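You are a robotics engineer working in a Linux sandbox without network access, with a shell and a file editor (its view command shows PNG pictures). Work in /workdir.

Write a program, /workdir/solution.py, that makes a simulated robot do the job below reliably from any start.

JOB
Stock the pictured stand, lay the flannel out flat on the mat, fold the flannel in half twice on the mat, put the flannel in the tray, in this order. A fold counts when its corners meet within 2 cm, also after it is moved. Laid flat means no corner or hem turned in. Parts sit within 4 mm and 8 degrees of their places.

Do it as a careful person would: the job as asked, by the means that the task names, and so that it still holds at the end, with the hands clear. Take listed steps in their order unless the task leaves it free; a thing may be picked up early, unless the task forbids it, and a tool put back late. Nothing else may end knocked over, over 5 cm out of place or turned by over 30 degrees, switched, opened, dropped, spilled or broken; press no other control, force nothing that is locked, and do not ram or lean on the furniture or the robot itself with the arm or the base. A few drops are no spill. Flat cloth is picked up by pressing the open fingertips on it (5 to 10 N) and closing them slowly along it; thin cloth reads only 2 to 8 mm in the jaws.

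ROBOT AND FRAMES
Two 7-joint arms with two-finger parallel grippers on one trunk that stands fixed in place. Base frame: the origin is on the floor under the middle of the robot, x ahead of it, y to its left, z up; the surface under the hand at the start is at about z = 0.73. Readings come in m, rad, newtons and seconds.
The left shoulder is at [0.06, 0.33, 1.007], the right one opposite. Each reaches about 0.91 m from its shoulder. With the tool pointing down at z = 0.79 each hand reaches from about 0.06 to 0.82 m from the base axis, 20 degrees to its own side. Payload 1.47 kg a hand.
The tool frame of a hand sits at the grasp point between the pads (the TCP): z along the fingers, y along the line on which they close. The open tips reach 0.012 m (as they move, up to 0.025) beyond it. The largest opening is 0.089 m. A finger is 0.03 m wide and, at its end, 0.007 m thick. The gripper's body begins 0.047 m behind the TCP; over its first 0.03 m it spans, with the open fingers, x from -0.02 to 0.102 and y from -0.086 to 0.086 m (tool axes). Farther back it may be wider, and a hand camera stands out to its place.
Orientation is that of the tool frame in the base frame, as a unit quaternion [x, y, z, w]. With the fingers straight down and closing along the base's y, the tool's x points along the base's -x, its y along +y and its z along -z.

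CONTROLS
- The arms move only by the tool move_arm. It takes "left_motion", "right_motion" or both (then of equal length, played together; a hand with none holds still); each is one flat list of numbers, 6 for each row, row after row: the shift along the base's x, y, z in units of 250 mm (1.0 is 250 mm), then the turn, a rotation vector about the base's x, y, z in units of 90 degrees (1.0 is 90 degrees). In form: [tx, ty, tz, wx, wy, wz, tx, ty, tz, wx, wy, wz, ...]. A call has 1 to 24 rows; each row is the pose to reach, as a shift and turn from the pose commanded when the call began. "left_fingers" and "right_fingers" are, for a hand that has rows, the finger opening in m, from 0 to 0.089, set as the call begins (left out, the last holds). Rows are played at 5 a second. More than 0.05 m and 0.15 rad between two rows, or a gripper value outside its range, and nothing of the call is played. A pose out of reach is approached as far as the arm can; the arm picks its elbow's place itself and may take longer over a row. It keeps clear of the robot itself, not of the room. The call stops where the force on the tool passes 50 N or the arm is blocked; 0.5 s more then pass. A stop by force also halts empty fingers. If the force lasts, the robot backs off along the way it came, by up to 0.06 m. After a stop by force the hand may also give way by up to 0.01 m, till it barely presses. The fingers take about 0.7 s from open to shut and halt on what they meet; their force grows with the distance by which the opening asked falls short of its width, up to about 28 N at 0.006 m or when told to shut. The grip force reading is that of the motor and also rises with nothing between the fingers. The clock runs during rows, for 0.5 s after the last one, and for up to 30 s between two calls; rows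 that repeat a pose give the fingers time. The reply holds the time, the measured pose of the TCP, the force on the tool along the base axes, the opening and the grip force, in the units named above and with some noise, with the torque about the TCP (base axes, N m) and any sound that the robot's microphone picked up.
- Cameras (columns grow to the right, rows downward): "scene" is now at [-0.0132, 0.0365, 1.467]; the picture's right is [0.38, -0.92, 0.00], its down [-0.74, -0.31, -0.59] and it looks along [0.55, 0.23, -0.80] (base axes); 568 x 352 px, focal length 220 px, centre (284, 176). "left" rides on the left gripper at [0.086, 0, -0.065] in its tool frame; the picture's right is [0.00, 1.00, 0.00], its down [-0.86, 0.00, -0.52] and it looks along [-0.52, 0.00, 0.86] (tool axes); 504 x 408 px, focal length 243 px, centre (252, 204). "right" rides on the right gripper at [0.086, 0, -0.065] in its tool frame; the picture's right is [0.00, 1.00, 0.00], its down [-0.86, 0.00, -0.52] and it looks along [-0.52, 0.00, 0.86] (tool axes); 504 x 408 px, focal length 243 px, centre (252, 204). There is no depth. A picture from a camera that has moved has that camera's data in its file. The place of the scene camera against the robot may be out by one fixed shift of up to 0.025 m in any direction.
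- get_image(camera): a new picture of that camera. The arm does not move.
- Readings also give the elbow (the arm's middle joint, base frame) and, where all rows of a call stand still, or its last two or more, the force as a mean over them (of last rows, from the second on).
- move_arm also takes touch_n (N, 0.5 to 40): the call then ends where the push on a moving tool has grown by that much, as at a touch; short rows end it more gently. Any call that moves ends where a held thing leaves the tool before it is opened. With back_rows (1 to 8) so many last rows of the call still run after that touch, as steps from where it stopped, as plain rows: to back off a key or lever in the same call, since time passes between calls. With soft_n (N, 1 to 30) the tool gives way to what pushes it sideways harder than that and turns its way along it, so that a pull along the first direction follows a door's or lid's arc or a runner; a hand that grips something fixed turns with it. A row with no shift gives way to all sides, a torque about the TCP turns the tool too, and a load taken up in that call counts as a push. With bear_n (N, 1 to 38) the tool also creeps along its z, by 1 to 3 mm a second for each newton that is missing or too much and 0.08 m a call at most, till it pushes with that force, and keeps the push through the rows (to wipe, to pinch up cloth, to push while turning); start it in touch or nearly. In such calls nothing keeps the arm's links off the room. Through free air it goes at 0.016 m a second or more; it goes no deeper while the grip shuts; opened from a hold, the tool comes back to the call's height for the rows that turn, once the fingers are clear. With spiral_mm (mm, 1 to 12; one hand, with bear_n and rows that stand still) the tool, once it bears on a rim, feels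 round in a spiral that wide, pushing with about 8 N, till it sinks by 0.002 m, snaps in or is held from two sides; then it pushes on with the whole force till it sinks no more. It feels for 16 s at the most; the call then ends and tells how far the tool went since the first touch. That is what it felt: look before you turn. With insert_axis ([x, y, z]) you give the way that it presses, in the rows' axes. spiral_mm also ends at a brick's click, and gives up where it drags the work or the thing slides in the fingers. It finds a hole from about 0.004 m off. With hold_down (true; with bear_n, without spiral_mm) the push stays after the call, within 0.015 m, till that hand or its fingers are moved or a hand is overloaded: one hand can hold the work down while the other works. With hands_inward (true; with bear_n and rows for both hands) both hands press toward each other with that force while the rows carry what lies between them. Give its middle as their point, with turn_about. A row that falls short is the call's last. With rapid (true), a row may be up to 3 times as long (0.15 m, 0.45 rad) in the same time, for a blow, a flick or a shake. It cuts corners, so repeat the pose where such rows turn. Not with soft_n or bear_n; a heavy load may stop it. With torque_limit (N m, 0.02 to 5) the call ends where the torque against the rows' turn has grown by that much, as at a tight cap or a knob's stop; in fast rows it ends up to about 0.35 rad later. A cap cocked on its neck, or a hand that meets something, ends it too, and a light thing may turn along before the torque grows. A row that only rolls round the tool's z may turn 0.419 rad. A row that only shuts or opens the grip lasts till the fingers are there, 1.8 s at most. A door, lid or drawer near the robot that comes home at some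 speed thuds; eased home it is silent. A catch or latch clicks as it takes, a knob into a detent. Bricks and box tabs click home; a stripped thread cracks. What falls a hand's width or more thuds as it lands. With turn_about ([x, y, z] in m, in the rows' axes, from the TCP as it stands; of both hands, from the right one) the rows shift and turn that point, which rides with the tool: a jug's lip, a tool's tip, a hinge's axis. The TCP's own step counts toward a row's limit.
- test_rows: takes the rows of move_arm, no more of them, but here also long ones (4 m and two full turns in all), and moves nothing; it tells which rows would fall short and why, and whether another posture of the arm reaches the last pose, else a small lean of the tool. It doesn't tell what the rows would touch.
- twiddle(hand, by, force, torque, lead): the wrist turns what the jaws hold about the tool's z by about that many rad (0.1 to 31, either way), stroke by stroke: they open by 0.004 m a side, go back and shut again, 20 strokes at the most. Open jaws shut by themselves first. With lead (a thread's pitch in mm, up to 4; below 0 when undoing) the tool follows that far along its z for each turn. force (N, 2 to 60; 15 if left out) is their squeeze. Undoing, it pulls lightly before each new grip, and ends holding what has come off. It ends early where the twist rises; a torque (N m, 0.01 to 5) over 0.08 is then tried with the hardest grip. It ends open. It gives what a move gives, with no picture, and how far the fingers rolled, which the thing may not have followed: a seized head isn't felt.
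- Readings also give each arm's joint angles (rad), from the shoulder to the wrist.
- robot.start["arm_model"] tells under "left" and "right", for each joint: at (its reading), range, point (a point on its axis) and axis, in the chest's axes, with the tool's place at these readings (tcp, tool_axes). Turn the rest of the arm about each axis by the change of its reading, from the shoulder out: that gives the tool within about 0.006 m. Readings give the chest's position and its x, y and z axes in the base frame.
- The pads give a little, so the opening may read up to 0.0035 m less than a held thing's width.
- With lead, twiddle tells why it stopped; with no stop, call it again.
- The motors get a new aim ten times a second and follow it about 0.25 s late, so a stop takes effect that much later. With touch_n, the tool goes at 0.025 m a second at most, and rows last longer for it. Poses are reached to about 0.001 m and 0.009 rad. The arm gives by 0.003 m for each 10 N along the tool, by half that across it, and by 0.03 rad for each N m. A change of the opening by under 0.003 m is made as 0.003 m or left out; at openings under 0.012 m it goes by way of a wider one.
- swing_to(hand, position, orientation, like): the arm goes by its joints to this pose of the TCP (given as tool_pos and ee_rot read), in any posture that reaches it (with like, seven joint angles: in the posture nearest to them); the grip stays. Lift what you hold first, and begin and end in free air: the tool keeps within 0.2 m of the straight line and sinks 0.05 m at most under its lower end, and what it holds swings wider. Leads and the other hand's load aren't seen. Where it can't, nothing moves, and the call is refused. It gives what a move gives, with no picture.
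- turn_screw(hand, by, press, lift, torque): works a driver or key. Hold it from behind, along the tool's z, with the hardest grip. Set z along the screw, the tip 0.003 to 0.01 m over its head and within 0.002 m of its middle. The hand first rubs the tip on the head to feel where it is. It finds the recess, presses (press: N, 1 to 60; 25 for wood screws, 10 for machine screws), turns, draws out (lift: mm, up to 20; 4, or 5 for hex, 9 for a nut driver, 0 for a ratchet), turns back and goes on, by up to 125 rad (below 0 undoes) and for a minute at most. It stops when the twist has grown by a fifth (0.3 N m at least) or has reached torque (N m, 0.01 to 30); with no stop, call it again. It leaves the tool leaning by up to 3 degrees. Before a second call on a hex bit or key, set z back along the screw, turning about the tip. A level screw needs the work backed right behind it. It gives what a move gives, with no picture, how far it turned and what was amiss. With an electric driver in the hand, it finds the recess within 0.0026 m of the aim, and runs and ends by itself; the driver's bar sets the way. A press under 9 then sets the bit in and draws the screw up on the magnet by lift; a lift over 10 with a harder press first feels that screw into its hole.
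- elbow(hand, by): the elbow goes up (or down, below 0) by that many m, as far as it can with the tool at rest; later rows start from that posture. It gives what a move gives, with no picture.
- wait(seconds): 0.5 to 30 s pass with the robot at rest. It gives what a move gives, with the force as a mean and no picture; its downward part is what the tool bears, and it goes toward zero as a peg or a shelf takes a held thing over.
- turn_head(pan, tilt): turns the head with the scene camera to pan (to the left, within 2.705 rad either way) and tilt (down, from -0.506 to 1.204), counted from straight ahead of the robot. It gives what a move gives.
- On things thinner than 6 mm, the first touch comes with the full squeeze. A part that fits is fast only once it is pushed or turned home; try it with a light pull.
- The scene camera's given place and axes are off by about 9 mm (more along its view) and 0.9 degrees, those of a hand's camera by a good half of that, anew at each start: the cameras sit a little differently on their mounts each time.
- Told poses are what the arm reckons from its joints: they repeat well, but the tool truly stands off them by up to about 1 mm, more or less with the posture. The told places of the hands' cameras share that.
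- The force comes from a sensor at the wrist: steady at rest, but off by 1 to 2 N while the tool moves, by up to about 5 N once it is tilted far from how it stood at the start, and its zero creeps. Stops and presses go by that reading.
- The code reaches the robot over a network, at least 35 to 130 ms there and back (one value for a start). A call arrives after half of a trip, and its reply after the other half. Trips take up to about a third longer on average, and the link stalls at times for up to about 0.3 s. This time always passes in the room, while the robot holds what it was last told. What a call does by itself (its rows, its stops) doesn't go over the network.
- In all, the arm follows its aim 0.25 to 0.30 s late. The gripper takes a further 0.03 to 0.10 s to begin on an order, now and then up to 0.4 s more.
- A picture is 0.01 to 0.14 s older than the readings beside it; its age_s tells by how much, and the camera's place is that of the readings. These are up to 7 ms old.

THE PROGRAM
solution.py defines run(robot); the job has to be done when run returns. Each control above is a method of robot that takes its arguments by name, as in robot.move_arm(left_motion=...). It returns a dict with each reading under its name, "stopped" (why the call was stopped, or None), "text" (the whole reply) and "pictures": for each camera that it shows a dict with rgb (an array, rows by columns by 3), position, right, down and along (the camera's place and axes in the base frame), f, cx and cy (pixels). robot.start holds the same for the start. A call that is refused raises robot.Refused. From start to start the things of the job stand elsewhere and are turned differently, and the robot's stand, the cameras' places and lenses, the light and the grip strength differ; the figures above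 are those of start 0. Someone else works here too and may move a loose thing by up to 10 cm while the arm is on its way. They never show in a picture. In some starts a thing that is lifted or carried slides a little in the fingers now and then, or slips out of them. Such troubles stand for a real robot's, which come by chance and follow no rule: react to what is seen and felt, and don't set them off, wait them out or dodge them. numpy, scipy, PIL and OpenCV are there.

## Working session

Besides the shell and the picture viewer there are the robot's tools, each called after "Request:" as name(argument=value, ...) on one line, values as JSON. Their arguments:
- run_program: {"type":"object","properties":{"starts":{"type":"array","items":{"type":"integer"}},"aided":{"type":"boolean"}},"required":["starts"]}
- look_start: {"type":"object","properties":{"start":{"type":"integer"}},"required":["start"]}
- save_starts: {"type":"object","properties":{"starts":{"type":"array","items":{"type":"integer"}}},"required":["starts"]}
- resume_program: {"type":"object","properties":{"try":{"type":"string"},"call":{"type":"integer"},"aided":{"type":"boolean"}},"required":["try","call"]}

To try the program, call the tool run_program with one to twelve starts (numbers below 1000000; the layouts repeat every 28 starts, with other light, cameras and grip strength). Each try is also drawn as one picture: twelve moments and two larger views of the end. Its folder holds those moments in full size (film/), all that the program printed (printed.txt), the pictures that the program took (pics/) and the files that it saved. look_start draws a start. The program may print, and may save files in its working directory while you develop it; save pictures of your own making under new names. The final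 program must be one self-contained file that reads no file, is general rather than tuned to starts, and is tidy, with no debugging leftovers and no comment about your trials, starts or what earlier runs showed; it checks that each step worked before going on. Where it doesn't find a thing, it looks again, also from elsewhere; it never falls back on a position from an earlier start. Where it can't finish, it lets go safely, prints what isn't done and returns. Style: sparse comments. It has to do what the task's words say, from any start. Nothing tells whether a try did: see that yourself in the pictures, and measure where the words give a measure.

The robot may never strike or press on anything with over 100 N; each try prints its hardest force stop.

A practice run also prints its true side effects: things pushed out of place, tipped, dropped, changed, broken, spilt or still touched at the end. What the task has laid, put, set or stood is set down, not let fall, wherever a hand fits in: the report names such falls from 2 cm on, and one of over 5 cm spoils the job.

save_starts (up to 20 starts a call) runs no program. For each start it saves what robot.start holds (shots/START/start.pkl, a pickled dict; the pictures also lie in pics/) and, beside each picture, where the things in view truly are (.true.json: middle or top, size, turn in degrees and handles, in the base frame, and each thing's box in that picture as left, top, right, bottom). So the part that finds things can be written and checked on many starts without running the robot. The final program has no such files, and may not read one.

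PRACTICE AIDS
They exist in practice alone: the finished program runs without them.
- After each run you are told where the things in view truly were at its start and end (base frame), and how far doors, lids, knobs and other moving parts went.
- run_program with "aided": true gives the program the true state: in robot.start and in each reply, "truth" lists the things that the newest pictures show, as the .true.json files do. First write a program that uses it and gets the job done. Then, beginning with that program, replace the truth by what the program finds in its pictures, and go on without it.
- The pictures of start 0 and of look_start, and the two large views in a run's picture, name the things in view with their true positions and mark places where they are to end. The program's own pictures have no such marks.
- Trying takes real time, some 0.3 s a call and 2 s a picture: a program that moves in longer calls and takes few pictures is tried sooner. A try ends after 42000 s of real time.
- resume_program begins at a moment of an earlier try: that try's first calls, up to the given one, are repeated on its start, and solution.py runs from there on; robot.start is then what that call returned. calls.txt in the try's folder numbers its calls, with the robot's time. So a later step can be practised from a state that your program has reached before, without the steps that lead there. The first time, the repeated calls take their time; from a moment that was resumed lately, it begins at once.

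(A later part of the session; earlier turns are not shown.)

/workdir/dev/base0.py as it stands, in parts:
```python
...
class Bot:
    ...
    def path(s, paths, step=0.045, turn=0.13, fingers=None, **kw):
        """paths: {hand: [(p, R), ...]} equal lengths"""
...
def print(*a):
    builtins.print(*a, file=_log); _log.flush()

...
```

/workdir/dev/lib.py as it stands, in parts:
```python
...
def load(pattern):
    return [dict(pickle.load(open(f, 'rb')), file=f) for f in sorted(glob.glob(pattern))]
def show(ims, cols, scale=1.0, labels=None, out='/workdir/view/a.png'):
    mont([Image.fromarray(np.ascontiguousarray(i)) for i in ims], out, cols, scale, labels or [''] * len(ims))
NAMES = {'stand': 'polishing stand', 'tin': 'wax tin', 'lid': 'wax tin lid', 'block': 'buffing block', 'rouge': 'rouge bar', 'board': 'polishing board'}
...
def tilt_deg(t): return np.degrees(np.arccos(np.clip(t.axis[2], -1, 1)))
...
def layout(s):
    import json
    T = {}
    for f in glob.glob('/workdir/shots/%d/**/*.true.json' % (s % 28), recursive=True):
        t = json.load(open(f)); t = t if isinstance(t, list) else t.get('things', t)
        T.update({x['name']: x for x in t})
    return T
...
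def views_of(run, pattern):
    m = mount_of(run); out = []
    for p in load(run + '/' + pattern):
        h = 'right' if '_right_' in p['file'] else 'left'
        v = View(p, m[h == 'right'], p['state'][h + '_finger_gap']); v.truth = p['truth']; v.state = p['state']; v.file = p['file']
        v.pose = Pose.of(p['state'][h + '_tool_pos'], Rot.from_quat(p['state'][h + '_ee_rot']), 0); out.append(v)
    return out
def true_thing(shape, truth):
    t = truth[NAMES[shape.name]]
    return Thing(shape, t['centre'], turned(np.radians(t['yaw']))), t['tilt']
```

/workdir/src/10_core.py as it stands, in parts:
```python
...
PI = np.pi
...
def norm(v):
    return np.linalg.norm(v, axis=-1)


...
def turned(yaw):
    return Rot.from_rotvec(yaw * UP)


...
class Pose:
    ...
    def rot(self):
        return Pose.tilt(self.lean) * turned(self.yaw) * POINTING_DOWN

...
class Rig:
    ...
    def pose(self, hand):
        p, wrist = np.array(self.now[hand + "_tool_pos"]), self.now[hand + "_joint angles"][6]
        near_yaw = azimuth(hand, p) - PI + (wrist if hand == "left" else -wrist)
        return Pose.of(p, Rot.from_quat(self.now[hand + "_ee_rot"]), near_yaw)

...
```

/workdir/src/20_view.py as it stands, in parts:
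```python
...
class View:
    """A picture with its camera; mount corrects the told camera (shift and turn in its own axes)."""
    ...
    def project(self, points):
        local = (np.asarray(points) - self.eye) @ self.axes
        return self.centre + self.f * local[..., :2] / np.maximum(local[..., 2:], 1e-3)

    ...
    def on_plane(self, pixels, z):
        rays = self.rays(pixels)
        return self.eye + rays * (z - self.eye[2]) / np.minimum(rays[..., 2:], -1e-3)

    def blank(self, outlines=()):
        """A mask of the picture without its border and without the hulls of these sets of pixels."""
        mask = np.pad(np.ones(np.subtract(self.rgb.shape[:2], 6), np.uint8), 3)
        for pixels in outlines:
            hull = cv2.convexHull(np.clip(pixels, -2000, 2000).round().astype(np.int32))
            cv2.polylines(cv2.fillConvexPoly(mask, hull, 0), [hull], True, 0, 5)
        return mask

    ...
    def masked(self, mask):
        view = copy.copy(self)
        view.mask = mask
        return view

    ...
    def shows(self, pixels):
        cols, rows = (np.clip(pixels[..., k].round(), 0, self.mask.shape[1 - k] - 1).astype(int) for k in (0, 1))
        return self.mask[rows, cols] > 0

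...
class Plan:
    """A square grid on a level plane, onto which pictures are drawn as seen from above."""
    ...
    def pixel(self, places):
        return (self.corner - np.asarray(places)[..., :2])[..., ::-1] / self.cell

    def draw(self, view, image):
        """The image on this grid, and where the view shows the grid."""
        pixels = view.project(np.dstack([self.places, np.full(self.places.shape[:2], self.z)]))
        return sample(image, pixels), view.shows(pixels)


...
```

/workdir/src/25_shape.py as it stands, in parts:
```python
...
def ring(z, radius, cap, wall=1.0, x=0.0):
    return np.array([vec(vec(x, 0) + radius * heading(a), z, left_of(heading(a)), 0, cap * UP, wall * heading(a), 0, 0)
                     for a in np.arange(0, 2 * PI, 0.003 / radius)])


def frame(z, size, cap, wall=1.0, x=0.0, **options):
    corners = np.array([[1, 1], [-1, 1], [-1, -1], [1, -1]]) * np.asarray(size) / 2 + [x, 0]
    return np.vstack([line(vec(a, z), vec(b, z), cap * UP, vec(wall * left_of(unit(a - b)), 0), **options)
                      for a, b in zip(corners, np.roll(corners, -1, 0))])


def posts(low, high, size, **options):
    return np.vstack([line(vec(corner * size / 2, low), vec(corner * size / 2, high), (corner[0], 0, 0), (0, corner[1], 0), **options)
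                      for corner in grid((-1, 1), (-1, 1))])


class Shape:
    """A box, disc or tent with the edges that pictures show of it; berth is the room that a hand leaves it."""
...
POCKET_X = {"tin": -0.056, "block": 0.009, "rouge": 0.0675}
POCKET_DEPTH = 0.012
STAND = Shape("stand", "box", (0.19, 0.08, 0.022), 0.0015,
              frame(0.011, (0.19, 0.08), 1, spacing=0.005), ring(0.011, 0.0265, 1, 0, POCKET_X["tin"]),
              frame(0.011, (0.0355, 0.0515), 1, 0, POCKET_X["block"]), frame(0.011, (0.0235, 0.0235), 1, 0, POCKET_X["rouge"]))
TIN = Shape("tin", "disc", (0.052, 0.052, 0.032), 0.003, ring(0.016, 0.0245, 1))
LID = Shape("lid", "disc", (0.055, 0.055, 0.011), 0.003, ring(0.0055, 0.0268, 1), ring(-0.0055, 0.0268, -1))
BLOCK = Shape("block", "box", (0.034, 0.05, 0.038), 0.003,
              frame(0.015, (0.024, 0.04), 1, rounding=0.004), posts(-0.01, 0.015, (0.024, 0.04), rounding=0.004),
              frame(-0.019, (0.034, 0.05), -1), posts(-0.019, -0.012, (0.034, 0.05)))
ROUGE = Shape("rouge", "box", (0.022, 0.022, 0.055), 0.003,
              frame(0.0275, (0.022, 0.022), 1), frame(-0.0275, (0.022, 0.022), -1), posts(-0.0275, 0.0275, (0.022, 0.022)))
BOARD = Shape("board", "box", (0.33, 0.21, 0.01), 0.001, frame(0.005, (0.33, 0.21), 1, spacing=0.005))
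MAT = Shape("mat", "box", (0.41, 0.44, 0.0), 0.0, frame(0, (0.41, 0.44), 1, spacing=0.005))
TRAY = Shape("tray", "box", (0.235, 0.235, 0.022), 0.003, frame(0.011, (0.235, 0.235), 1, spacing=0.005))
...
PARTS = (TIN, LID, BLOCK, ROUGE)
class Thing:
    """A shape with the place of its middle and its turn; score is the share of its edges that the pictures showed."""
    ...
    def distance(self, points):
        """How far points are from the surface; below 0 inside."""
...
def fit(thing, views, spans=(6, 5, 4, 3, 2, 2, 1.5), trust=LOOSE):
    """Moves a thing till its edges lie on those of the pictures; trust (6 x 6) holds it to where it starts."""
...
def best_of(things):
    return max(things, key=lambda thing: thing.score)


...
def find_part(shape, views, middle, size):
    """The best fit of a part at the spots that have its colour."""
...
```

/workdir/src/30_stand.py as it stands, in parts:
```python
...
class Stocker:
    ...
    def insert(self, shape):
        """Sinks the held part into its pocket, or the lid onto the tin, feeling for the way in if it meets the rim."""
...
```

```bash
cd /workdir && cat dev/devtools.py dev/lib.py dev/exp_stock.py dev/build.sh dev/pm.py dev/mont.py dev/ortho.py
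```

```text
# ---- development only
import builtins, os, pickle, time
np.set_printoptions(precision=4, suppress=True, linewidth=200)
START = int(os.getcwd().split('start')[-1].split('_')[0]) if 'start' in os.getcwd() else 0
_log = open('log.txt', 'w') if 'runs' in os.getcwd() else None
def print(*a):
    builtins.print(*a, file=_log, flush=True)
TRUTH = {}
class Spy:
    """Logs calls and saves pictures."""
    STD = ('tool_pos', 'ee_rot', 'wrist_force', 'moment', 'finger_gap', 'finger_force', 'joint angles', 'elbow:', 'mean force', 'joints allow', 'chest', 'head pan', 'stops so far')
    def __init__(s, robot):
        s.r = robot; s.start = robot.start; s.Refused = robot.Refused; s.n = 0; s.last = robot.start; s.calls = open('trace.txt', 'w')
        TRUTH.update({t['name']: t for t in robot.start.get('truth', [])})
    def __getattr__(s, name):
        def call(**k):
            import sys
            f = sys._getframe(1); chain = []
            while f and len(chain) < 6:
                if f.f_code.co_name not in ('play', 'move', 'go', 'stay', 'look', '<module>', '<dictcomp>', '<listcomp>'): chain.append(f.f_code.co_name)
                if f.f_code.co_name == 'run': break
                f = f.f_back
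            r = getattr(s.r, name)(**k); s.n += 1
            TRUTH.update({t['name']: t for t in r.get('truth', [])})
            extra = [l for l in r['text'].split('\n') if not l.startswith('t:') and not any(x in l[:32] for x in s.STD) and l != 'taken']
            if name == 'get_image':
                p = r['pictures'][k['camera']]
                pickle.dump({**p, 'truth': {t['name']: t for t in r.get('truth', [])}, 'state': {a: b for a, b in s.last.items() if a not in ('pictures', 'truth', 'text')}, 'by': chain}, open('p%03d_%s_%s.pkl' % (s.n, k['camera'], chain[0]), 'wb'))
                line = k['camera']
            elif 't' in r:
                s.last = r
                line = 't=%.1f ' % r['t'] + str({a: b for a, b in k.items() if 'motion' not in a})
                for h in HANDS:
                    if h + '_motion' in k or k.get('hand') == h:
                        line += ' | %s %s F%s g%s/%s J%s' % (h[0], r[h + '_tool_pos'], r.get(h + '_mean force', r[h + '_wrist_force']), r[h + '_finger_gap'], r[h + '_finger_force'], np.round(r[h + '_joint angles'], 1).tolist())
            else: line = ''
            s.calls.write('%d %s %s %s %s\n' % (s.n, '<'.join(chain[:3]), name, line, extra or '')); s.calls.flush()
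            if name != 'test_rows' and any(('out of reach' in l or 'passed its limit' in l or 'blocked' in l) for l in extra): print('!!', s.n, chain[:2], str(extra)[:200])
            return r
        return call

NAMES = {'stand': 'polishing stand', 'tin': 'wax tin', 'lid': 'wax tin lid', 'block': 'buffing block', 'rouge': 'rouge bar', 'board': 'polishing board'}
def against_truth(t):
    T = TRUTH.get(NAMES.get(t.shape.name, t.shape.name))
    if not T: return ''
    return '[%s t%.1f/%d%s]' % (((t.p - T.get('centre', T.get('top'))) * 1000).round(1), np.degrees(t.tilt), T.get('tilt', 0),
                                '' if t.shape.form == 'disc' else ' y%.1f' % wrap(np.degrees(t.yaw) - T['yaw'], 0, 90))
def errors(bench):
    return '\n'.join('%s %.2f %s' % (s.name, t.score, against_truth(t)) for s, t in bench.things.items())
"""Loads src/*.py into this namespace for offline work."""
import glob, pickle, sys, time
for _f in sorted(glob.glob('/workdir/src/*.py')):
    exec(compile(open(_f).read(), _f, 'exec'))
np.set_printoptions(precision=4, suppress=True, linewidth=200)
from PIL import Image
sys.path.insert(0, '/workdir/dev')
from mont import mont
def load(pattern):
    return [dict(pickle.load(open(f, 'rb')), file=f) for f in sorted(glob.glob(pattern))]
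def show(ims, cols, scale=1.0, labels=None, out='/workdir/view/a.png'):
    mont([Image.fromarray(np.ascontiguousarray(i)) for i in ims], out, cols, scale, labels or [''] * len(ims))
NAMES = {'stand': 'polishing stand', 'tin': 'wax tin', 'lid': 'wax tin lid', 'block': 'buffing block', 'rouge': 'rouge bar', 'board': 'polishing board'}
def overlay(view, things, half=60, zoom=3, centre=None, ):
    c = view.project(things[0].p if centre is None else centre).round()
    im = cv2.resize(cv2.getRectSubPix(view.rgb, (2 * half + 1, 2 * half + 1), tuple(c)), None, fx=zoom, fy=zoom, interpolation=cv2.INTER_CUBIC)
    for t in things:
        for q in t.edges_in(view)[1]:
            q = (q - c + half + .5) * zoom - .5
            cv2.circle(im, (int(round(q[0] * 8)), int(round(q[1] * 8))), 8, (0, 255, 255), -1, cv2.LINE_AA, 3)
    return im
def tilt_deg(t): return np.degrees(np.arccos(np.clip(t.axis[2], -1, 1)))
def yaw_deg(t): return np.degrees(angle_of(t.rot.apply([1, 0, 0])))
def layout(s):
    import json
    T = {}
    for f in glob.glob('/workdir/shots/%d/**/*.true.json' % (s % 28), recursive=True):
        t = json.load(open(f)); t = t if isinstance(t, list) else t.get('things', t)
        T.update({x['name']: x for x in t})
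    return T
def against_truth(t): return ""
import re
def mount_of(run):
    t = open(run + '/log.txt').read()
    return [np.array(eval(x)) for x in re.findall(r"array\((\[[^]]*\])\)", t[t.index('wall'):].split('\n')[0])]
def views_of(run, pattern):
    m = mount_of(run); out = []
    for p in load(run + '/' + pattern):
        h = 'right' if '_right_' in p['file'] else 'left'
        v = View(p, m[h == 'right'], p['state'][h + '_finger_gap']); v.truth = p['truth']; v.state = p['state']; v.file = p['file']
        v.pose = Pose.of(p['state'][h + '_tool_pos'], Rot.from_quat(p['state'][h + '_ee_rot']), 0); out.append(v)
    return out
def true_thing(shape, truth):
    t = truth[NAMES[shape.name]]
    return Thing(shape, t['centre'], turned(np.radians(t['yaw']))), t['tilt']

def run(robot):
    rig = Rig(Spy(robot)); bench = Bench(rig)
    try:
        bench.survey()
        print(errors(bench), '\nwall', bench.wall - bench[MAT].p[1], rig.mount)
        Stocker(bench).run()
        rig.go('left', rig.aim['left'].at_height(0.95))
        print('DONE', rig.now['t'])
    except Exception:
        import traceback; print(traceback.format_exc())
#!/bin/bash
# build.sh            -> final program;  build.sh exp.py -> dev program
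cd /workdir
if [ -z "$1" ]; then cat src/*.py > solution.py; else cat src/*.py dev/devtools.py "$@" > solution.py; fi
python3 -c "import ast;ast.parse(open('solution.py').read())"
import sys,pickle
from PIL import Image
sys.path.insert(0,'/workdir/dev')
from mont import mont
fs=sys.argv[3:]
mont([Image.fromarray(pickle.load(open(f,'rb'))['rgb']) for f in fs],'/workdir/view/a.png',int(sys.argv[1]),float(sys.argv[2]),[f.split('/',1)[1][:-4] for f in fs])
import sys
from PIL import Image, ImageDraw
def mont(files, out, cols, scale=1.0, labels=None):
    ims=[Image.open(f).convert('RGB') if isinstance(f,str) else f for f in files]
    ims=[i.resize((int(i.width*scale),int(i.height*scale)),Image.LANCZOS) for i in ims]
    w=max(i.width for i in ims);h=max(i.height for i in ims)
    rows=(len(ims)+cols-1)//cols
    M=Image.new('RGB',(w*cols,h*rows))
    d=ImageDraw.Draw(M)
    for k,i in enumerate(ims):
        M.paste(i,((k%cols)*w,(k//cols)*h))
        l=labels[k] if labels else (files[k][-28:] if isinstance(files[k],str) else '')
        d.text(((k%cols)*w+3,(k//cols)*h+3),str(l),fill=(255,255,0))
    M.save(out)
if __name__=='__main__':
    mont(sys.argv[4:],sys.argv[1],int(sys.argv[2]),float(sys.argv[3]))
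import numpy as np, cv2, pickle, glob, sys
from PIL import Image, ImageDraw
sys.path.insert(0,'/workdir/dev')
from mont import mont
def ortho(p, c=(0.43,0.22), n=340, res=0.0016, z=0.731, corners=None):
    g=(np.arange(n)-n/2)*res
    X=c[0]-g[:,None]+0*g[None,:];Y=c[1]-g[None,:]+0*g[:,None]
    P=np.stack([X,Y,0*X+z],-1)-p['position']
    w=P@p['along'];u=p['cx']+p['f']*(P@p['right'])/w;v=p['cy']+p['f']*(P@p['down'])/w
    im=Image.fromarray(cv2.remap(p['rgb'],u.astype('f'),v.astype('f'),cv2.INTER_LINEAR));d=ImageDraw.Draw(im)
    t=p.get('truth',{}).get('flannel')
    if t:
        for k,q in enumerate(np.array(t['own_corners'])):
            q=p['position']+(q-p['position'])*(z-p['position'][2])/(q[2]-p['position'][2])
            x=n/2-(q[1]-c[1])/res;y=n/2-(q[0]-c[0])/res
            d.ellipse([x-2,y-2,x+2,y+2],outline=(255,255,0));d.text((x+4,y),str(k),fill=(255,255,0))
        d.text((3,n-12),str(t['lies_open']),fill=(255,255,0))
    return im
if __name__=='__main__':
    fs=sys.argv[3:]
    mont([ortho(pickle.load(open(f,'rb'))) for f in fs],'/workdir/view/a.png',int(sys.argv[1]),float(sys.argv[2]),[f.split('/',1)[1][:-4] for f in fs])
```

```bash
cd /workdir && cat dev/base0.py dev/exp_cloth.py; python3 - <<'E'
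import sys; sys.path.insert(0,'dev')
from lib import *
T=layout(3); print(T['flannel']); print({k:(v.get('centre',v.get('top')),v.get('yaw')) for k,v in T.items()})
E
ls runs/007_start3 runs/007_start3/film | head -60
```

```text
import numpy as np, cv2, pickle, time
from scipy.spatial.transform import Rotation as Rot
np.set_printoptions(precision=4, suppress=True, linewidth=150)
def down(yaw=0.0):
    return Rot.from_euler('z', yaw) * Rot.from_quat([0, 1, 0, 0])
def rx(a): return Rot.from_euler('x', a)
def ry(a): return Rot.from_euler('y', a)
def rz(a): return Rot.from_euler('z', a)
A = np.array
class Bot:
    def __init__(s, robot):
        s.r = robot; s.last = robot.start; s.n = 0
    def pos(s, h): return np.array(s.last[h + '_tool_pos'])
    def rot(s, h): return Rot.from_quat(s.last[h + '_ee_rot'])
    def force(s, h): return np.array(s.last[h + '_wrist_force'])
    def gap(s, h): return s.last[h + '_finger_gap']
    def path(s, paths, step=0.045, turn=0.13, fingers=None, **kw):
        """paths: {hand: [(p, R), ...]} equal lengths"""
        cur = {h: (s.pos(h), s.rot(h)) for h in paths}
        base = dict(cur)
        poses = {h: [] for h in paths}
        for i in range(len(next(iter(paths.values())))):
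            seg = {}
            n = 1
            for h in paths:
                p, R = paths[h][i]
                p = cur[h][0] if p is None else A(p, float); R = cur[h][1] if R is None else R
                d = p - cur[h][0]; w = (R * cur[h][1].inv()).as_rotvec()
                seg[h] = d, w, p, R
                n = max(n, int(np.ceil(max(np.linalg.norm(d) / step, np.linalg.norm(w) / turn))))
            for h in paths:
                d, w, p, R = seg[h]
                poses[h] += [(cur[h][0] + d * k / n, Rot.from_rotvec(w * k / n) * cur[h][1]) for k in range(1, n + 1)]
                cur[h] = p, R
        N = len(next(iter(poses.values())))
        for i in range(0, N, 24):
            a = {}
            for h in paths:
                rows = [np.r_[(p - base[h][0]) / 0.25, (R * base[h][1].inv()).as_rotvec() / (np.pi / 2)] for p, R in poses[h][i:i + 24]]
                a[h + '_motion'] = [float(x) for x in np.ravel(rows)]
                if fingers is not None and i == 0: a[h + '_fingers'] = float(fingers[h] if isinstance(fingers, dict) else fingers)
                base[h] = poses[h][i:i + 24][-1]
            s.last = s.r.move_arm(**a, **kw)
            s.note()
            if max(np.linalg.norm(s.pos(h) - base[h][0]) for h in paths) > 0.01 and not kw: print('SHORT', [(h, s.pos(h), base[h][0]) for h in paths], len(rows))
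            if s.last['stopped']:
                print('STOP', s.last['stopped']); break
        return s.last
    def note(s):
        std = ('tool_pos', 'ee_rot', 'wrist_force', 'moment', 'finger_gap', 'finger_force', 'joint angles', 'elbow:', 'mean force', 'joints allow', 'chest', 'head pan')
        extra = [l for l in s.last['text'].split('\n') if not l.startswith('t:') and not any(k in l[:30] for k in std)]
        if extra: print('TEXT', extra)
    def go(s, h, p=None, R=None, **kw): return s.path({h: [(p, R)]}, **kw)
    def still(s, hs, n=3, fingers=None, **kw):
        a = {}
        for h in ([hs] if isinstance(hs, str) else hs):
            a[h + '_motion'] = [0.0] * 6 * n
            if fingers is not None: a[h + '_fingers'] = float(fingers)
        s.last = s.r.move_arm(**a, **kw)
        s.note()
        return s.last
    def pic(s, cam, name=None):
        r = s.r.get_image(camera=cam)
        p = r['pictures'][cam]
        s.truth = {t['name']: t for t in r.get('truth', [])}
        if name: pickle.dump({**p, 'truth': s.truth, 'state': {k: v for k, v in s.last.items() if k not in ('pictures', 'truth')}}, open(name + '.pkl', 'wb'))
        return p
    def fl(s, tag=''):
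        t = s.truth.get('flannel')
        if t: print(tag, 'flannel', t['own_corners'], t['lies_open'], t['top_z'], {k: v for k, v in t.items() if k not in ('name', 'own_corners', 'lies_open', 'top_z', 'box', 'corners', 'centre')})
        return A(t['own_corners']) if t else None
    def rep(s, h, tag=''):
        print(tag, h, s.pos(h), 'F', s.force(h), 'gap', s.gap(h), s.last[h + '_finger_force'], 't', s.last['t'])
import builtins, os
_log = open('log.txt', 'w')
def print(*a):
    builtins.print(*a, file=_log); _log.flush()

START = int(os.getcwd().split('start')[-1].split('_')[0])
def yaw_out(d): return np.arctan2(-d[1], -d[0])
def unit(v): return v / np.linalg.norm(v)
def tip(p, R): return (A(p) - R.apply([0, 0, 0.024]), R)
def wrap(a, c=0, per=2*np.pi): return (a - c + per / 2) % per - per / 2 + c

def pinch(b, hs, pts, yaws, op=0.04, n=6):
    b.path({h: [([p[0], p[1], 0.81], down(y)), ([p[0], p[1], 0.756], down(y))] for h, p, y in zip(hs, pts, yaws)}, fingers=op)
    b.still(hs, 2, bear_n=n)
    for h in hs: b.rep(h, 'press')
    b.still(hs, 3, fingers=0.0, bear_n=n)
    for h in hs: b.rep(h, 'shut')
def look(b, tag):
    b.path({'left': [([0.42, 0.36, 1.02], down(-1.57))], 'right': [([0.42, 0.04, 1.02], down(1.57))]}, fingers=0.089)
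    b.pic('left', tag + '_l'); b.pic('right', tag + '_r'); return b.fl(tag)

def kite(b, yaw, shake, tag):
    p = b.pos('left')
    b.path({'left': [(p + [0, 0, 0.05], None), ([0.42, 0.12, 1.19], down(yaw))]})
    b.rep('left')
    if shake:
        rows = [[0, 0, -0.4, 0, 0, 0], [0, 0, 0, 0, 0, 0]] * 3 + [[0] * 6]
        b.last = b.r.move_arm(left_motion=[float(x) for x in np.ravel(rows)], rapid=True)
    b.pic('scene'); b.fl('hang')
    b.path({'left': [([0.42, 0.06, 1.17], None), ([0.42, 0.12, 1.10], None), ([0.42, 0.43, 0.78], None), ([0.42, 0.445, 0.765], None)]}, step=0.03)
    b.rep('left')
    b.still('left', 2, fingers=0.04)
    b.go('left', b.pos('left') + [0, 0, 0.08])
    return look(b, tag)

def run(robot):
    b = Bot(robot)
    t0 = time.time()
    var = START // 28
    print('variant', var)
    b.pic('right'); C = b.fl(); cen = A(b.truth['flannel']['centre'])
    b.path({'left': [([0.33, 0.45, 0.95], down(-0.3))], 'right': [([0.35, -0.2, 1.0], down(1.0))]})
    d = unit((C[0] - cen)[:2])
    if var % 3 < 2:
        pinch(b, ['left'], [C[0][:2] - 0.018 * d], [yaw_out(d)], 0.05)
    else:
        pinch(b, ['left'], [C[0][:2] - 0.018 * d], [yaw_out(d) - 1.57], 0.055)
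    b.pic('left')
    C = kite(b, [-1.57, 1.57, 0][var % 3], var % 2, 'kite1')
    cen = A(b.truth['flannel']['centre'])
    d = unit((C[2] - cen)[:2])
    b.go('right', [0.35, -0.28, 1.0])
    off = [0.015, 0.03][var // 2 % 2]
    y = wrap(yaw_out(d) + 1.57, 0, np.pi)
    pinch(b, ['left'], [C[2][:2] - off * d], [y], 0.045)
    b.pic('left')
    C = kite(b, 0, var % 2, 'kite2')
    print('real', time.time() - t0)
{'name': 'flannel', 'centre': [0.465, 0.219, 0.754], 'corners': [[0.339, 0.211, 0.735], [0.492, 0.142, 0.757], [0.556, 0.175, 0.731], [0.471, 0.35, 0.733]], 'top_z': 0.822, 'own_corners': [[0.339, 0.211, 0.735], [0.4, 0.179, 0.731], [0.556, 0.175, 0.731], [0.456, 0.347, 0.731]], 'lies_open': 0.21, 'box': [21, 274, 84, 357]}
{'polishing stand': ([0.586, 0.549, 0.751], 43.0), 'wax tin': ([0.429, 0.472, 0.756], -113.0), 'buffing block': ([0.282, 0.49, 0.759], 106.0), 'rouge bar': ([0.247, 0.432, 0.757], 57.0), 'wax tin lid': ([0.31, 0.637, 0.745], 153.0), 'flannel': ([0.465, 0.219, 0.754], None), 'mat': ([0.45, 0.195, 0.73], -90.0), 'cloth tray': ([0.372, -0.139, 0.734], -96.0), 'leaflet': ([0.692, 0.118, 0.863], -97.0), 'tray': ([0.372, -0.139, 0.741], -96.0)}
runs/007_start3:
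calls.txt
film
film.png
kite1_l.pkl
kite1_r.pkl
kite2_l.pkl
kite2_r.pkl
log.txt
pics
printed.txt
solution.py

runs/007_start3/film:
00_0s.png
01_6s.png
02_12s.png
03_12s.png
04_18s.png
05_25s.png
06_25s.png
07_35s.png
08_38s.png
09_43s.png
10_50s.png
11_51s.png
```

```bash
cd /workdir && python3 - <<'E'
import sys; sys.path.insert(0,'dev')
from lib import *
ims=[];lab=[]
for r in [1,4,7,10,13,15,22,27]:
    run='runs/008_start%d'%r
    ps=load(run+'/p*_right_survey.pkl')
    M=pickle.load(open('/tmp/mounts2.pkl','rb')) if False else None
    p=ps[-1]
    v=View(p,np.zeros(6))
    pl=Plan((0.47,0.2),0.45,0.0012,0.735)
    im,seen=pl.draw(v,v.rgb)
    T=layout(r)['flannel']
    for k,q in enumerate(T['own_corners']):
        x=pl.pixel(v.on_plane(v.project(q),0.735)); cv2.circle(im,tuple(x.round().astype(int)),3,(255,255,0)); cv2.putText(im,str(k),tuple(x.round().astype(int)+4),0,0.4,(255,255,0))
    ims.append(im);lab.append('%d open %.2f'%(r,T['lies_open']))
show(ims,4,1.0,lab)
for s in range(28):
    T=layout(s); f=T['flannel']; c=np.array(f['own_corners'])-np.r_[T['mat']['centre'][:2],0]
    print(s,f['lies_open'],f['top_z'],c.round(3).tolist())
E
```

```text
Traceback (most recent call last):
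  File "<stdin>", line 8, in <module>
IndexError: list index out of range
```

View /workdir/view/a.png

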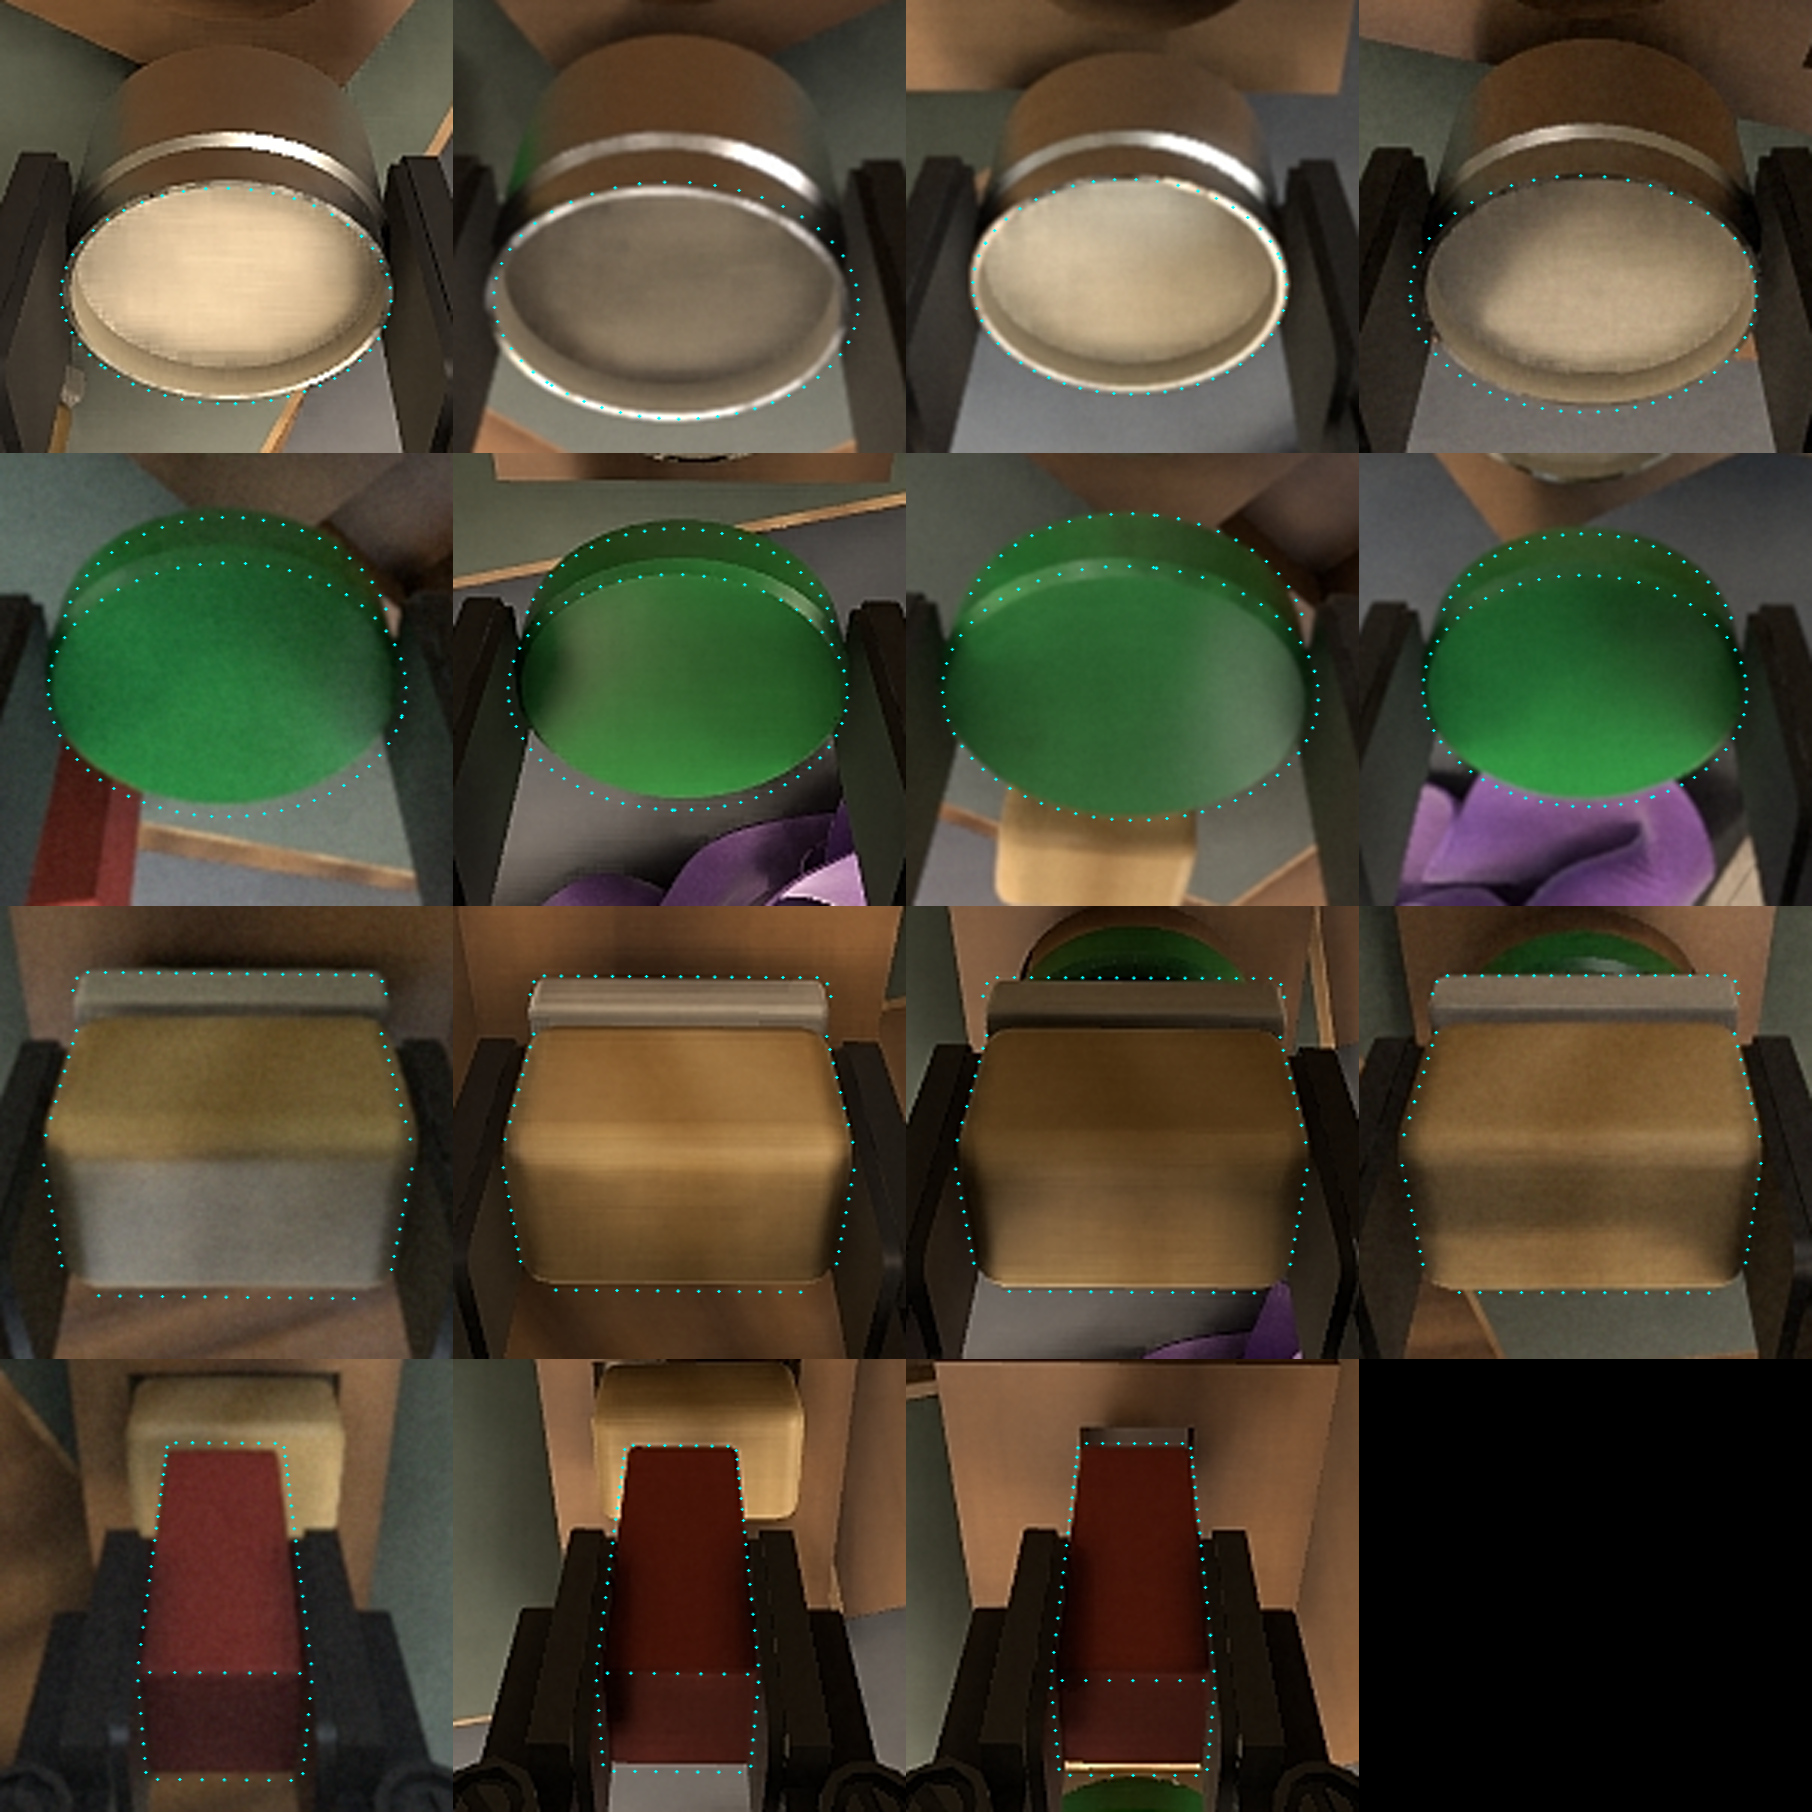

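```bash
cd /workdir && cat > dev/tune.py <<'E'
import sys; sys.path.insert(0,'/workdir/dev')
from lib import *
V=[]
for r in sorted(glob.glob('runs/009_*')):
    V+= [v for v in views_of(r,'p*_left_*.pkl') if 'survey' not in v.file]
def make(name,q):
    q=np.array(q)/1000
    if name=='tin':
        return Shape('tin','disc',(.052,.052,.032),.003, ring(.016,q[0],1), ring(q[1],q[2],0,-1), ring(q[3],q[4],0), ring(q[5],q[6],0), ring(q[7],q[8],-1), posts(-.014,.006,np.zeros(2),rounding=q[9]))
    if name=='lid':
        return Shape('lid','disc',(.055,.055,.011),.003, ring(q[0],q[1],1), ring(q[2],q[3],-1))
    if name=='block':
        return Shape('block','box',(.034,.05,.038),.003, frame(q[0],(q[1],q[2]),1,rounding=q[3]), posts(-.008,q[0],np.array((q[1],q[2])),rounding=q[3]), frame(q[4],(q[5],q[6]),-1), frame(q[7],(q[8],q[9]),0))
    if name=='rouge':
        s=np.array([q[1],q[1]])
        return Shape('rouge','box',(.022,.022,.055),.003, frame(q[0],s,1), frame(-q[0],s,-1), posts(-q[0],q[0],s))
Q={'tin':[24.5,11.5,22.5,9,24.5,7.5,26,-15.5,25.5,26],'lid':[5.5,26,-5.5,27],'block':[15,24,40,4,-19,33,49,-11,32,48],'rouge':[27.5,22]}
def data(shape):
    out=[]
    for v in V:
        if NAMES[shape.name] not in v.truth: continue
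        t,tilt=true_thing(shape,v.truth)
        if tilt>0 or norm(t.p-v.eye)>.27: continue
        st=v.truth.get('polishing stand')
        if st and true_thing(STAND,v.truth)[0].distance(t.p[None])[0]<.016 : continue
        if not v.blank()[tuple(np.clip(v.project(t.p).astype(int)[::-1],0,400))]: continue
        out.append((v,t))
    return out
TR=np.diag([3e6]*3+[1e8,1e8,1e3])
def score(shape,D):
    return np.mean([fit(Thing(shape,t.p,t.rot),[v],(3,2,1.5),TR).score for v,t in D])
if __name__=='__main__':
  for sh in PARTS:
    if sh.name not in sys.argv: continue
    D=data(sh)
    if sh is BLOCK:
        D=[(v,max((t,Thing(sh,t.p,t.rot*turned(PI/2))),key=lambda t:fit(t,[v],(3,2,1.5),TR).score)) for v,t in D]
    D=[(v,t) for v,t in D if fit(t,[v],(3,2,1.5),TR).score>.45][:45]
    q=list(Q[sh.name]); best=score(make(sh.name,q),D); print(sh.name,len(D),'old',score(sh,D),'new',best)
    for st in (1,.5,.25):
        for rep in range(2):
            for k in range(len(q)):
                for sg in (-1,1):
                    p=list(q);p[k]+=sg*st; s=score(make(sh.name,p),D)
                    if s>best+1e-4: q,best=p,s
        print(q,best)
E
(time python3 dev/tune.py tin rouge) 2>&1 | tail -12 & (python3 dev/tune.py lid block > /tmp/t2.txt 2>&1); wait; cat /tmp/t2.txt
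```

```text
tin 40 old 0.7908919386703618 new 0.79739338000962
[24.5, 11.5, 22.5, 9, 24.5, 7.5, 26, -15.5, 25.5, 24] 0.8076536451629714
[24.5, 11.0, 23.0, 9.5, 24.5, 8.0, 26, -15.5, 25.5, 23.5] 0.8194719619954377
[24.5, 11.0, 23.0, 9.25, 24.5, 8.25, 26.25, -15.75, 25.5, 23.75] 0.8276131093370769
rouge 45 old 0.6759410406325308 new 0.6759410406325308
[27.5, 21] 0.759745951631646
[27.0, 21.5] 0.7784320567070881
[27.0, 21.25] 0.789304375213116

real	0m25.825s
user	0m22.827s
sys	0m0.907s
lid 45 old 0.6903573683276432 new 0.7077395062013088
[5.5, 26, -5.5, 27] 0.7077395062013088
[5.5, 25.5, -5.5, 27] 0.7622143828353466
[5.75, 25.5, -5.5, 27] 0.7627704629648737
block 45 old 0.7252959973183819 new 0.7657450764898283
[14, 24, 41, 4, -19, 34, 49, -11, 32, 49] 0.8204242697092676
[13.5, 24.5, 40.5, 4, -19, 34, 49.5, -11, 32, 50.0] 0.8301015108588583
[13.5, 24.5, 40.75, 4, -19, 34, 49.75, -11, 32, 50.25] 0.8321002581798324
```

```bash
cd /workdir && python3 - <<'E'
import re
s=open('src/25_shape.py').read()
a=s.index('TIN = Shape'); b=s.index('BOARD = Shape')
s=s[:a]+'''TIN = Shape("tin", "disc", (0.052, 0.052, 0.032), 0.003,
            ring(0.016, 0.0245, 1), ring(0.011, 0.023, 0, -1), ring(0.0083, 0.026, 0), ring(-0.0157, 0.0255, -1))
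LID = Shape("lid", "disc", (0.055, 0.055, 0.011), 0.003, ring(0.0056, 0.0255, 1), ring(-0.0055, 0.027, -1))
BLOCK = Shape("block", "box", (0.034, 0.05, 0.038), 0.003,
              frame(0.0137, (0.0245, 0.0407), 1, rounding=0.004), posts(-0.008, 0.0137, (0.0245, 0.0407), rounding=0.004),
              frame(-0.019, (0.034, 0.0497), -1), frame(-0.011, (0.032, 0.05), 0))
ROUGE = Shape("rouge", "box", (0.022, 0.022, 0.055), 0.003,
              frame(0.027, (0.0213, 0.0213), 1), frame(-0.027, (0.0213, 0.0213), -1), posts(-0.027, 0.027, (0.0213, 0.0213)))
'''+s[b:]
s=s.replace('POCKET_DEPTH = 0.012','POCKET_DEPTH = 0.014')
open('src/25_shape.py','w').write(s)
E
cat > dev/eval_parts.py <<'E'
import sys; sys.path.insert(0,'/workdir/dev')
from lib import *
for r in sorted(glob.glob('runs/009_*')):
    V=[v for v in views_of(r,'p*_left_*.pkl') if 'survey' not in v.file]
    print(r)
    k=0
    while k<len(V)-1:
        v=V[k]
        if 'view_of' in v.file and 'view_of' in V[k+1].file:
            vs=V[k:k+2]; k+=2
            c=np.mean([w.on_plane(w.centre+[0,-40],.75) for w in vs],0)
            for sh in PARTS:
                if NAMES[sh.name] not in v.truth: continue
                t,tilt=true_thing(sh,v.truth)
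                if not all(w.shows(w.project(t.p)) and norm(w.eye-t.p)<.24 for w in vs): continue
                if true_thing(STAND,{**layout(int(r.split('start')[1])),**v.truth})[0].distance(t.p[None])[0]<.016: continue
                f=find_part(sh,vs,t.p,.34)
                print('  view',sh.name,'%.2f'%f.score,((f.p-t.p)*1000).round(1),'%.1f/%d'%(tilt_deg(f),tilt))
        elif 'in_hand' in v.file or 'hover' in v.file or 'line_up' in v.file or 'set_down' in v.file:
            k+=1
            for sh in PARTS:
                if NAMES[sh.name] not in v.truth: continue
                t,tilt=true_thing(sh,v.truth)
                if norm(t.p-v.pose.p)>.04 or t.p[2]<.765: continue
                tool = np.kron(np.eye(2), v.pose.rot.as_matrix())
                trust = tool @ np.diag([2e5, 2e5, 2e5, 3e4, 50, 3e4]) @ tool.T
                w=v.masked(v.blank())
                f=best_of(fit(x,[w],(5,4,3,2,2,1.5),trust) for x in (t,Thing(sh,t.p,t.rot*turned(PI/2))))
                print('  hand',sh.name,'%.2f'%f.score,(v.pose.rot.inv().apply(f.p-t.p)*1000).round(1),'%.1f/%d'%(tilt_deg(f),tilt))
        else: k+=1
E
python3 dev/eval_parts.py | sort -k1,2 -s | awk '{print}' | head -120
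```

```text
  hand block 0.89 [ 0.8  0.5 -0.1] 0.1/1
  hand block 0.85 [ 0.8  0.5 -0.1] 0.1/1
  hand block 0.83 [-1.7 -0.  -0.3] 0.1/0
  hand block 0.84 [-1.7 -0.  -0.4] 0.1/0
  hand block 0.84 [-1.9 -0.1  0.3] 0.8/0
  hand block 0.82 [-1.8 -0.5 -0.5] 7.4/5
  hand block 0.86 [-0.9 -0.2  0.5] 0.9/0
  hand block 0.87 [-0.8 -0.2  0.5] 1.0/0
  hand block 0.87 [-0.3  0.3 -0.1] 0.2/0
  hand block 0.88 [-0.2  0.3 -0.1] 0.1/0
  hand block 0.86 [0.1 0.2 0.1] 0.6/0
  hand block 0.86 [0.2 0.2 0.1] 0.7/0
  hand block 0.73 [-0.5  1.   0.1] 12.0/13
  hand block 0.73 [-0.5  0.9  0.1] 12.1/13
  hand block 0.87 [-0.7  0.3  0. ] 0.5/0
  hand block 0.87 [ 0.3 -0.   0.1] 0.5/0
  hand block 0.82 [-0.9  0.8  0. ] 7.0/8
  hand block 0.82 [-0.7  0.1  0.3] 11.6/11
  hand block 0.75 [ 0.4 -0.3 -1. ] 0.2/0
  hand block 0.71 [ 0.3 -0.1 -0.4] 6.7/6
  hand block 0.83 [ 0.5 -0.1 -0.5] 0.3/1
  hand block 0.84 [ 0.4 -0.1 -0.5] 0.6/1
  hand block 0.84 [ 0.7 -0.2 -0.9] 0.3/0
  hand block 0.85 [ 0.7 -0.2 -1. ] 0.3/0
  hand block 0.86 [ 0.4 -0.9  0. ] 0.3/0
  hand block 0.87 [ 0.4 -0.9  0. ] 0.3/0
  hand block 0.85 [-0.3 -0.1 -0.3] 0.3/0
  hand block 0.85 [-0.3 -0.1 -0.3] 0.4/0
  hand block 0.81 [ 0.1 -0.4 -0.6] 0.1/0
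  hand block 0.87 [-0.1 -0.5 -0.3] 0.2/0
  hand block 0.85 [ 0.8 -0.7 -0.2] 0.5/0
  hand block 0.83 [-0.6  0.2 -0.6] 0.6/0
  hand block 0.84 [-0.7  0.2 -0.6] 0.6/0
  hand block 0.82 [ 0.1 -0.4 -0.5] 0.4/0
  hand block 0.85 [-0.1 -0.4 -0.6] 4.9/5
  hand lid 0.80 [ 0.8 -0.8  0.9] 0.2/0
  hand lid 0.79 [ 0.7 -0.5  1.6] 0.9/1
  hand lid 0.86 [0.7 0.6 1. ] 0.3/0
  hand lid 0.84 [0.1 0.7 0.9] 1.5/1
  hand lid 0.85 [ 0.1 -0.7 -0.2] 0.5/0
  hand lid 0.81 [0.1 0.1 0.5] 1.5/1
  hand lid 0.80 [ 1.  -0.4  0.1] 0.4/0
  hand lid 0.78 [0.4 0.1 0.3] 1.6/1
  hand lid 0.78 [ 0.3 -0.2  0.5] 0.8/1
  hand lid 0.85 [1.  0.2 0.5] 1.7/2
  hand lid 0.84 [ 0.9 -0.2  0.7] 1.8/2
  hand lid 0.87 [ 0.3 -0.8  0.6] 0.6/2
  hand lid 0.84 [ 0.2 -1.   0.1] 1.5/2
  hand rouge 0.85 [-2.1 -0.5  1.8] 0.7/0
  hand rouge 0.81 [-2.1 -0.4  1.6] 0.2/2
  hand rouge 0.81 [-2.5 -0.6  2. ] 0.8/2
  hand rouge 0.85 [-0.3  0.4  0.8] 1.0/0
  hand rouge 0.80 [0.  0.2 0.2] 0.9/1
  hand rouge 0.82 [-1.6  0.3  0.3] 1.0/179
  hand rouge 0.77 [-0.7 -0.1  0.8] 0.1/179
  hand rouge 0.84 [-1.1  0.4  0.9] 0.7/180
  hand rouge 0.85 [-0.9  0.2  1.1] 0.4/179
  hand tin 0.39 [0.1 0.  1. ] 1.4/15
  hand tin 0.54 [-0.5  0.1  1.4] 2.8/4
  hand tin 0.62 [-1.  -0.5  1. ] 3.1/5
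  hand tin 0.45 [ 1.2 -0.5 -1.1] 1.5/13
  hand tin 0.43 [ 0.9 -0.6 -0.9] 1.6/13
  hand tin 0.85 [0.8 0.2 0.4] 0.5/0
  hand tin 0.87 [0.7 0.5 0.3] 0.7/1
  hand tin 0.43 [-1.6 -0.2  0.8] 0.8/11
  hand tin 0.43 [-1.5 -0.1  0.7] 0.7/11
  hand tin 0.47 [-1.7 -0.2  2. ] 1.1/10
  hand tin 0.47 [-1.3 -0.1  1.9] 1.0/10
  hand tin 0.83 [-0.5 -1.2 -0. ] 0.1/0
  hand tin 0.88 [ 0.6 -0.2 -0.8] 1.6/1
  hand tin 0.49 [-0.8 -0.4  1.2] 0.2/10
  hand tin 0.46 [-0.5 -0.2  0.9] 0.3/10
  hand tin 0.83 [ 1.2 -0.2 -0.4] 0.4/0
  hand tin 0.87 [ 1.5 -0.1 -0.9] 0.3/0
  hand tin 0.48 [ 0.6 -0.4  0.2] 0.8/11
  hand tin 0.48 [-0.3  0.2  1.6] 0.5/11
  hand tin 0.61 [-0.3  0.4  1.2] 1.8/0
  hand tin 0.60 [0.  0.5 0.8] 1.6/0
  hand tin 0.45 [-1.  -0.4  1.8] 0.3/14
  hand tin 0.45 [ 0.1 -0.1  0.7] 1.2/11
  view block 0.83 [-0.6  0.2  0.9] 16.2/16
  view block 0.73 [-0.1 -0.5  0.2] 8.2/0
  view block 0.80 [-0.4  0.9  1.1] 0.4/0
  view block 0.66 [-2.2 -1.1 -1.6] 19.8/0
  view block 0.88 [-0.1 -0.3  0.1] 0.4/0
  view block 0.86 [-0.2 -0.4  0.1] 0.9/0
  view block 0.72 [-1.6 -0.8  0.1] 10.6/0
  view block 0.76 [-0.1 -0.7  0.6] 6.5/0
  view block 0.79 [-0.3 -0.9 -0.1] 7.1/0
  view block 0.78 [-0.1 -1.6  0.5] 8.3/0
  view block 0.44 [-0.4 -6.3  6.5] 8.9/0
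  view block 0.76 [0.1 0.8 0.5] 20.8/20
  view block 0.89 [0.1 0.6 0.3] 20.3/20
  view block 0.88 [0.2 0.4 0.5] 20.3/20
  view block 0.88 [0.1 0.5 0.3] 20.5/20
  view block 0.88 [-0.2  0.4  0.1] 20.8/20
  view block 0.87 [-0.1  0.4  0.1] 21.1/20
  view block 0.57 [ 0.4 -2.6  0.6] 7.7/24
  view block 0.58 [ 1.5 -2.   3.2] 17.5/24
  view block 0.78 [0.6 0.7 1.6] 6.8/0
  view block 0.79 [0.5 0.2 0.7] 5.8/0
  view block 0.75 [ 1.5 -0.8  0.5] 10.6/0
  view block 0.81 [ 0.6 -0.1  0.4] 4.9/0
  view block 0.79 [0.8 0.1 1.1] 5.8/0
  view block 0.76 [-0.5 -1.4  0.7] 5.8/0
  view block 0.80 [-1.  -1.3  0.5] 7.3/0
  view lid 0.72 [0.2 0.6 1.2] 1.7/0
  view lid 0.00 [0.6 1.7 2.2] 6.6/0
  view lid 0.77 [1.6 0.3 0.3] 8.4/0
  view lid 0.53 [ 1.3 -7.1 -6.8] 2.3/0
  view lid 0.00 [-0.2 -0.3 -0.8] 0.5/0
  view lid 0.00 [-0.1 -0.2 -0.9] 0.5/0
  view lid 0.00 [-0.2 -0.3 -1.2] 0.5/0
  view lid 0.00 [-0.2  0.2 -0.5] 0.2/0
  view lid 0.63 [0.1 0.4 1.7] 8.4/0
  view lid 0.65 [-0.1  0.1  2.9] 7.6/0
  view lid 0.78 [-0.1  0.8  0.9] 1.0/0
  view lid 0.69 [ 0.8 -0.4 -2.4] 12.0/17
  view lid 0.00 [-0.3  1.2  0.4] 0.6/0
  view lid 0.00 [ 0.3  0.4 -0.7] 0.3/0
```

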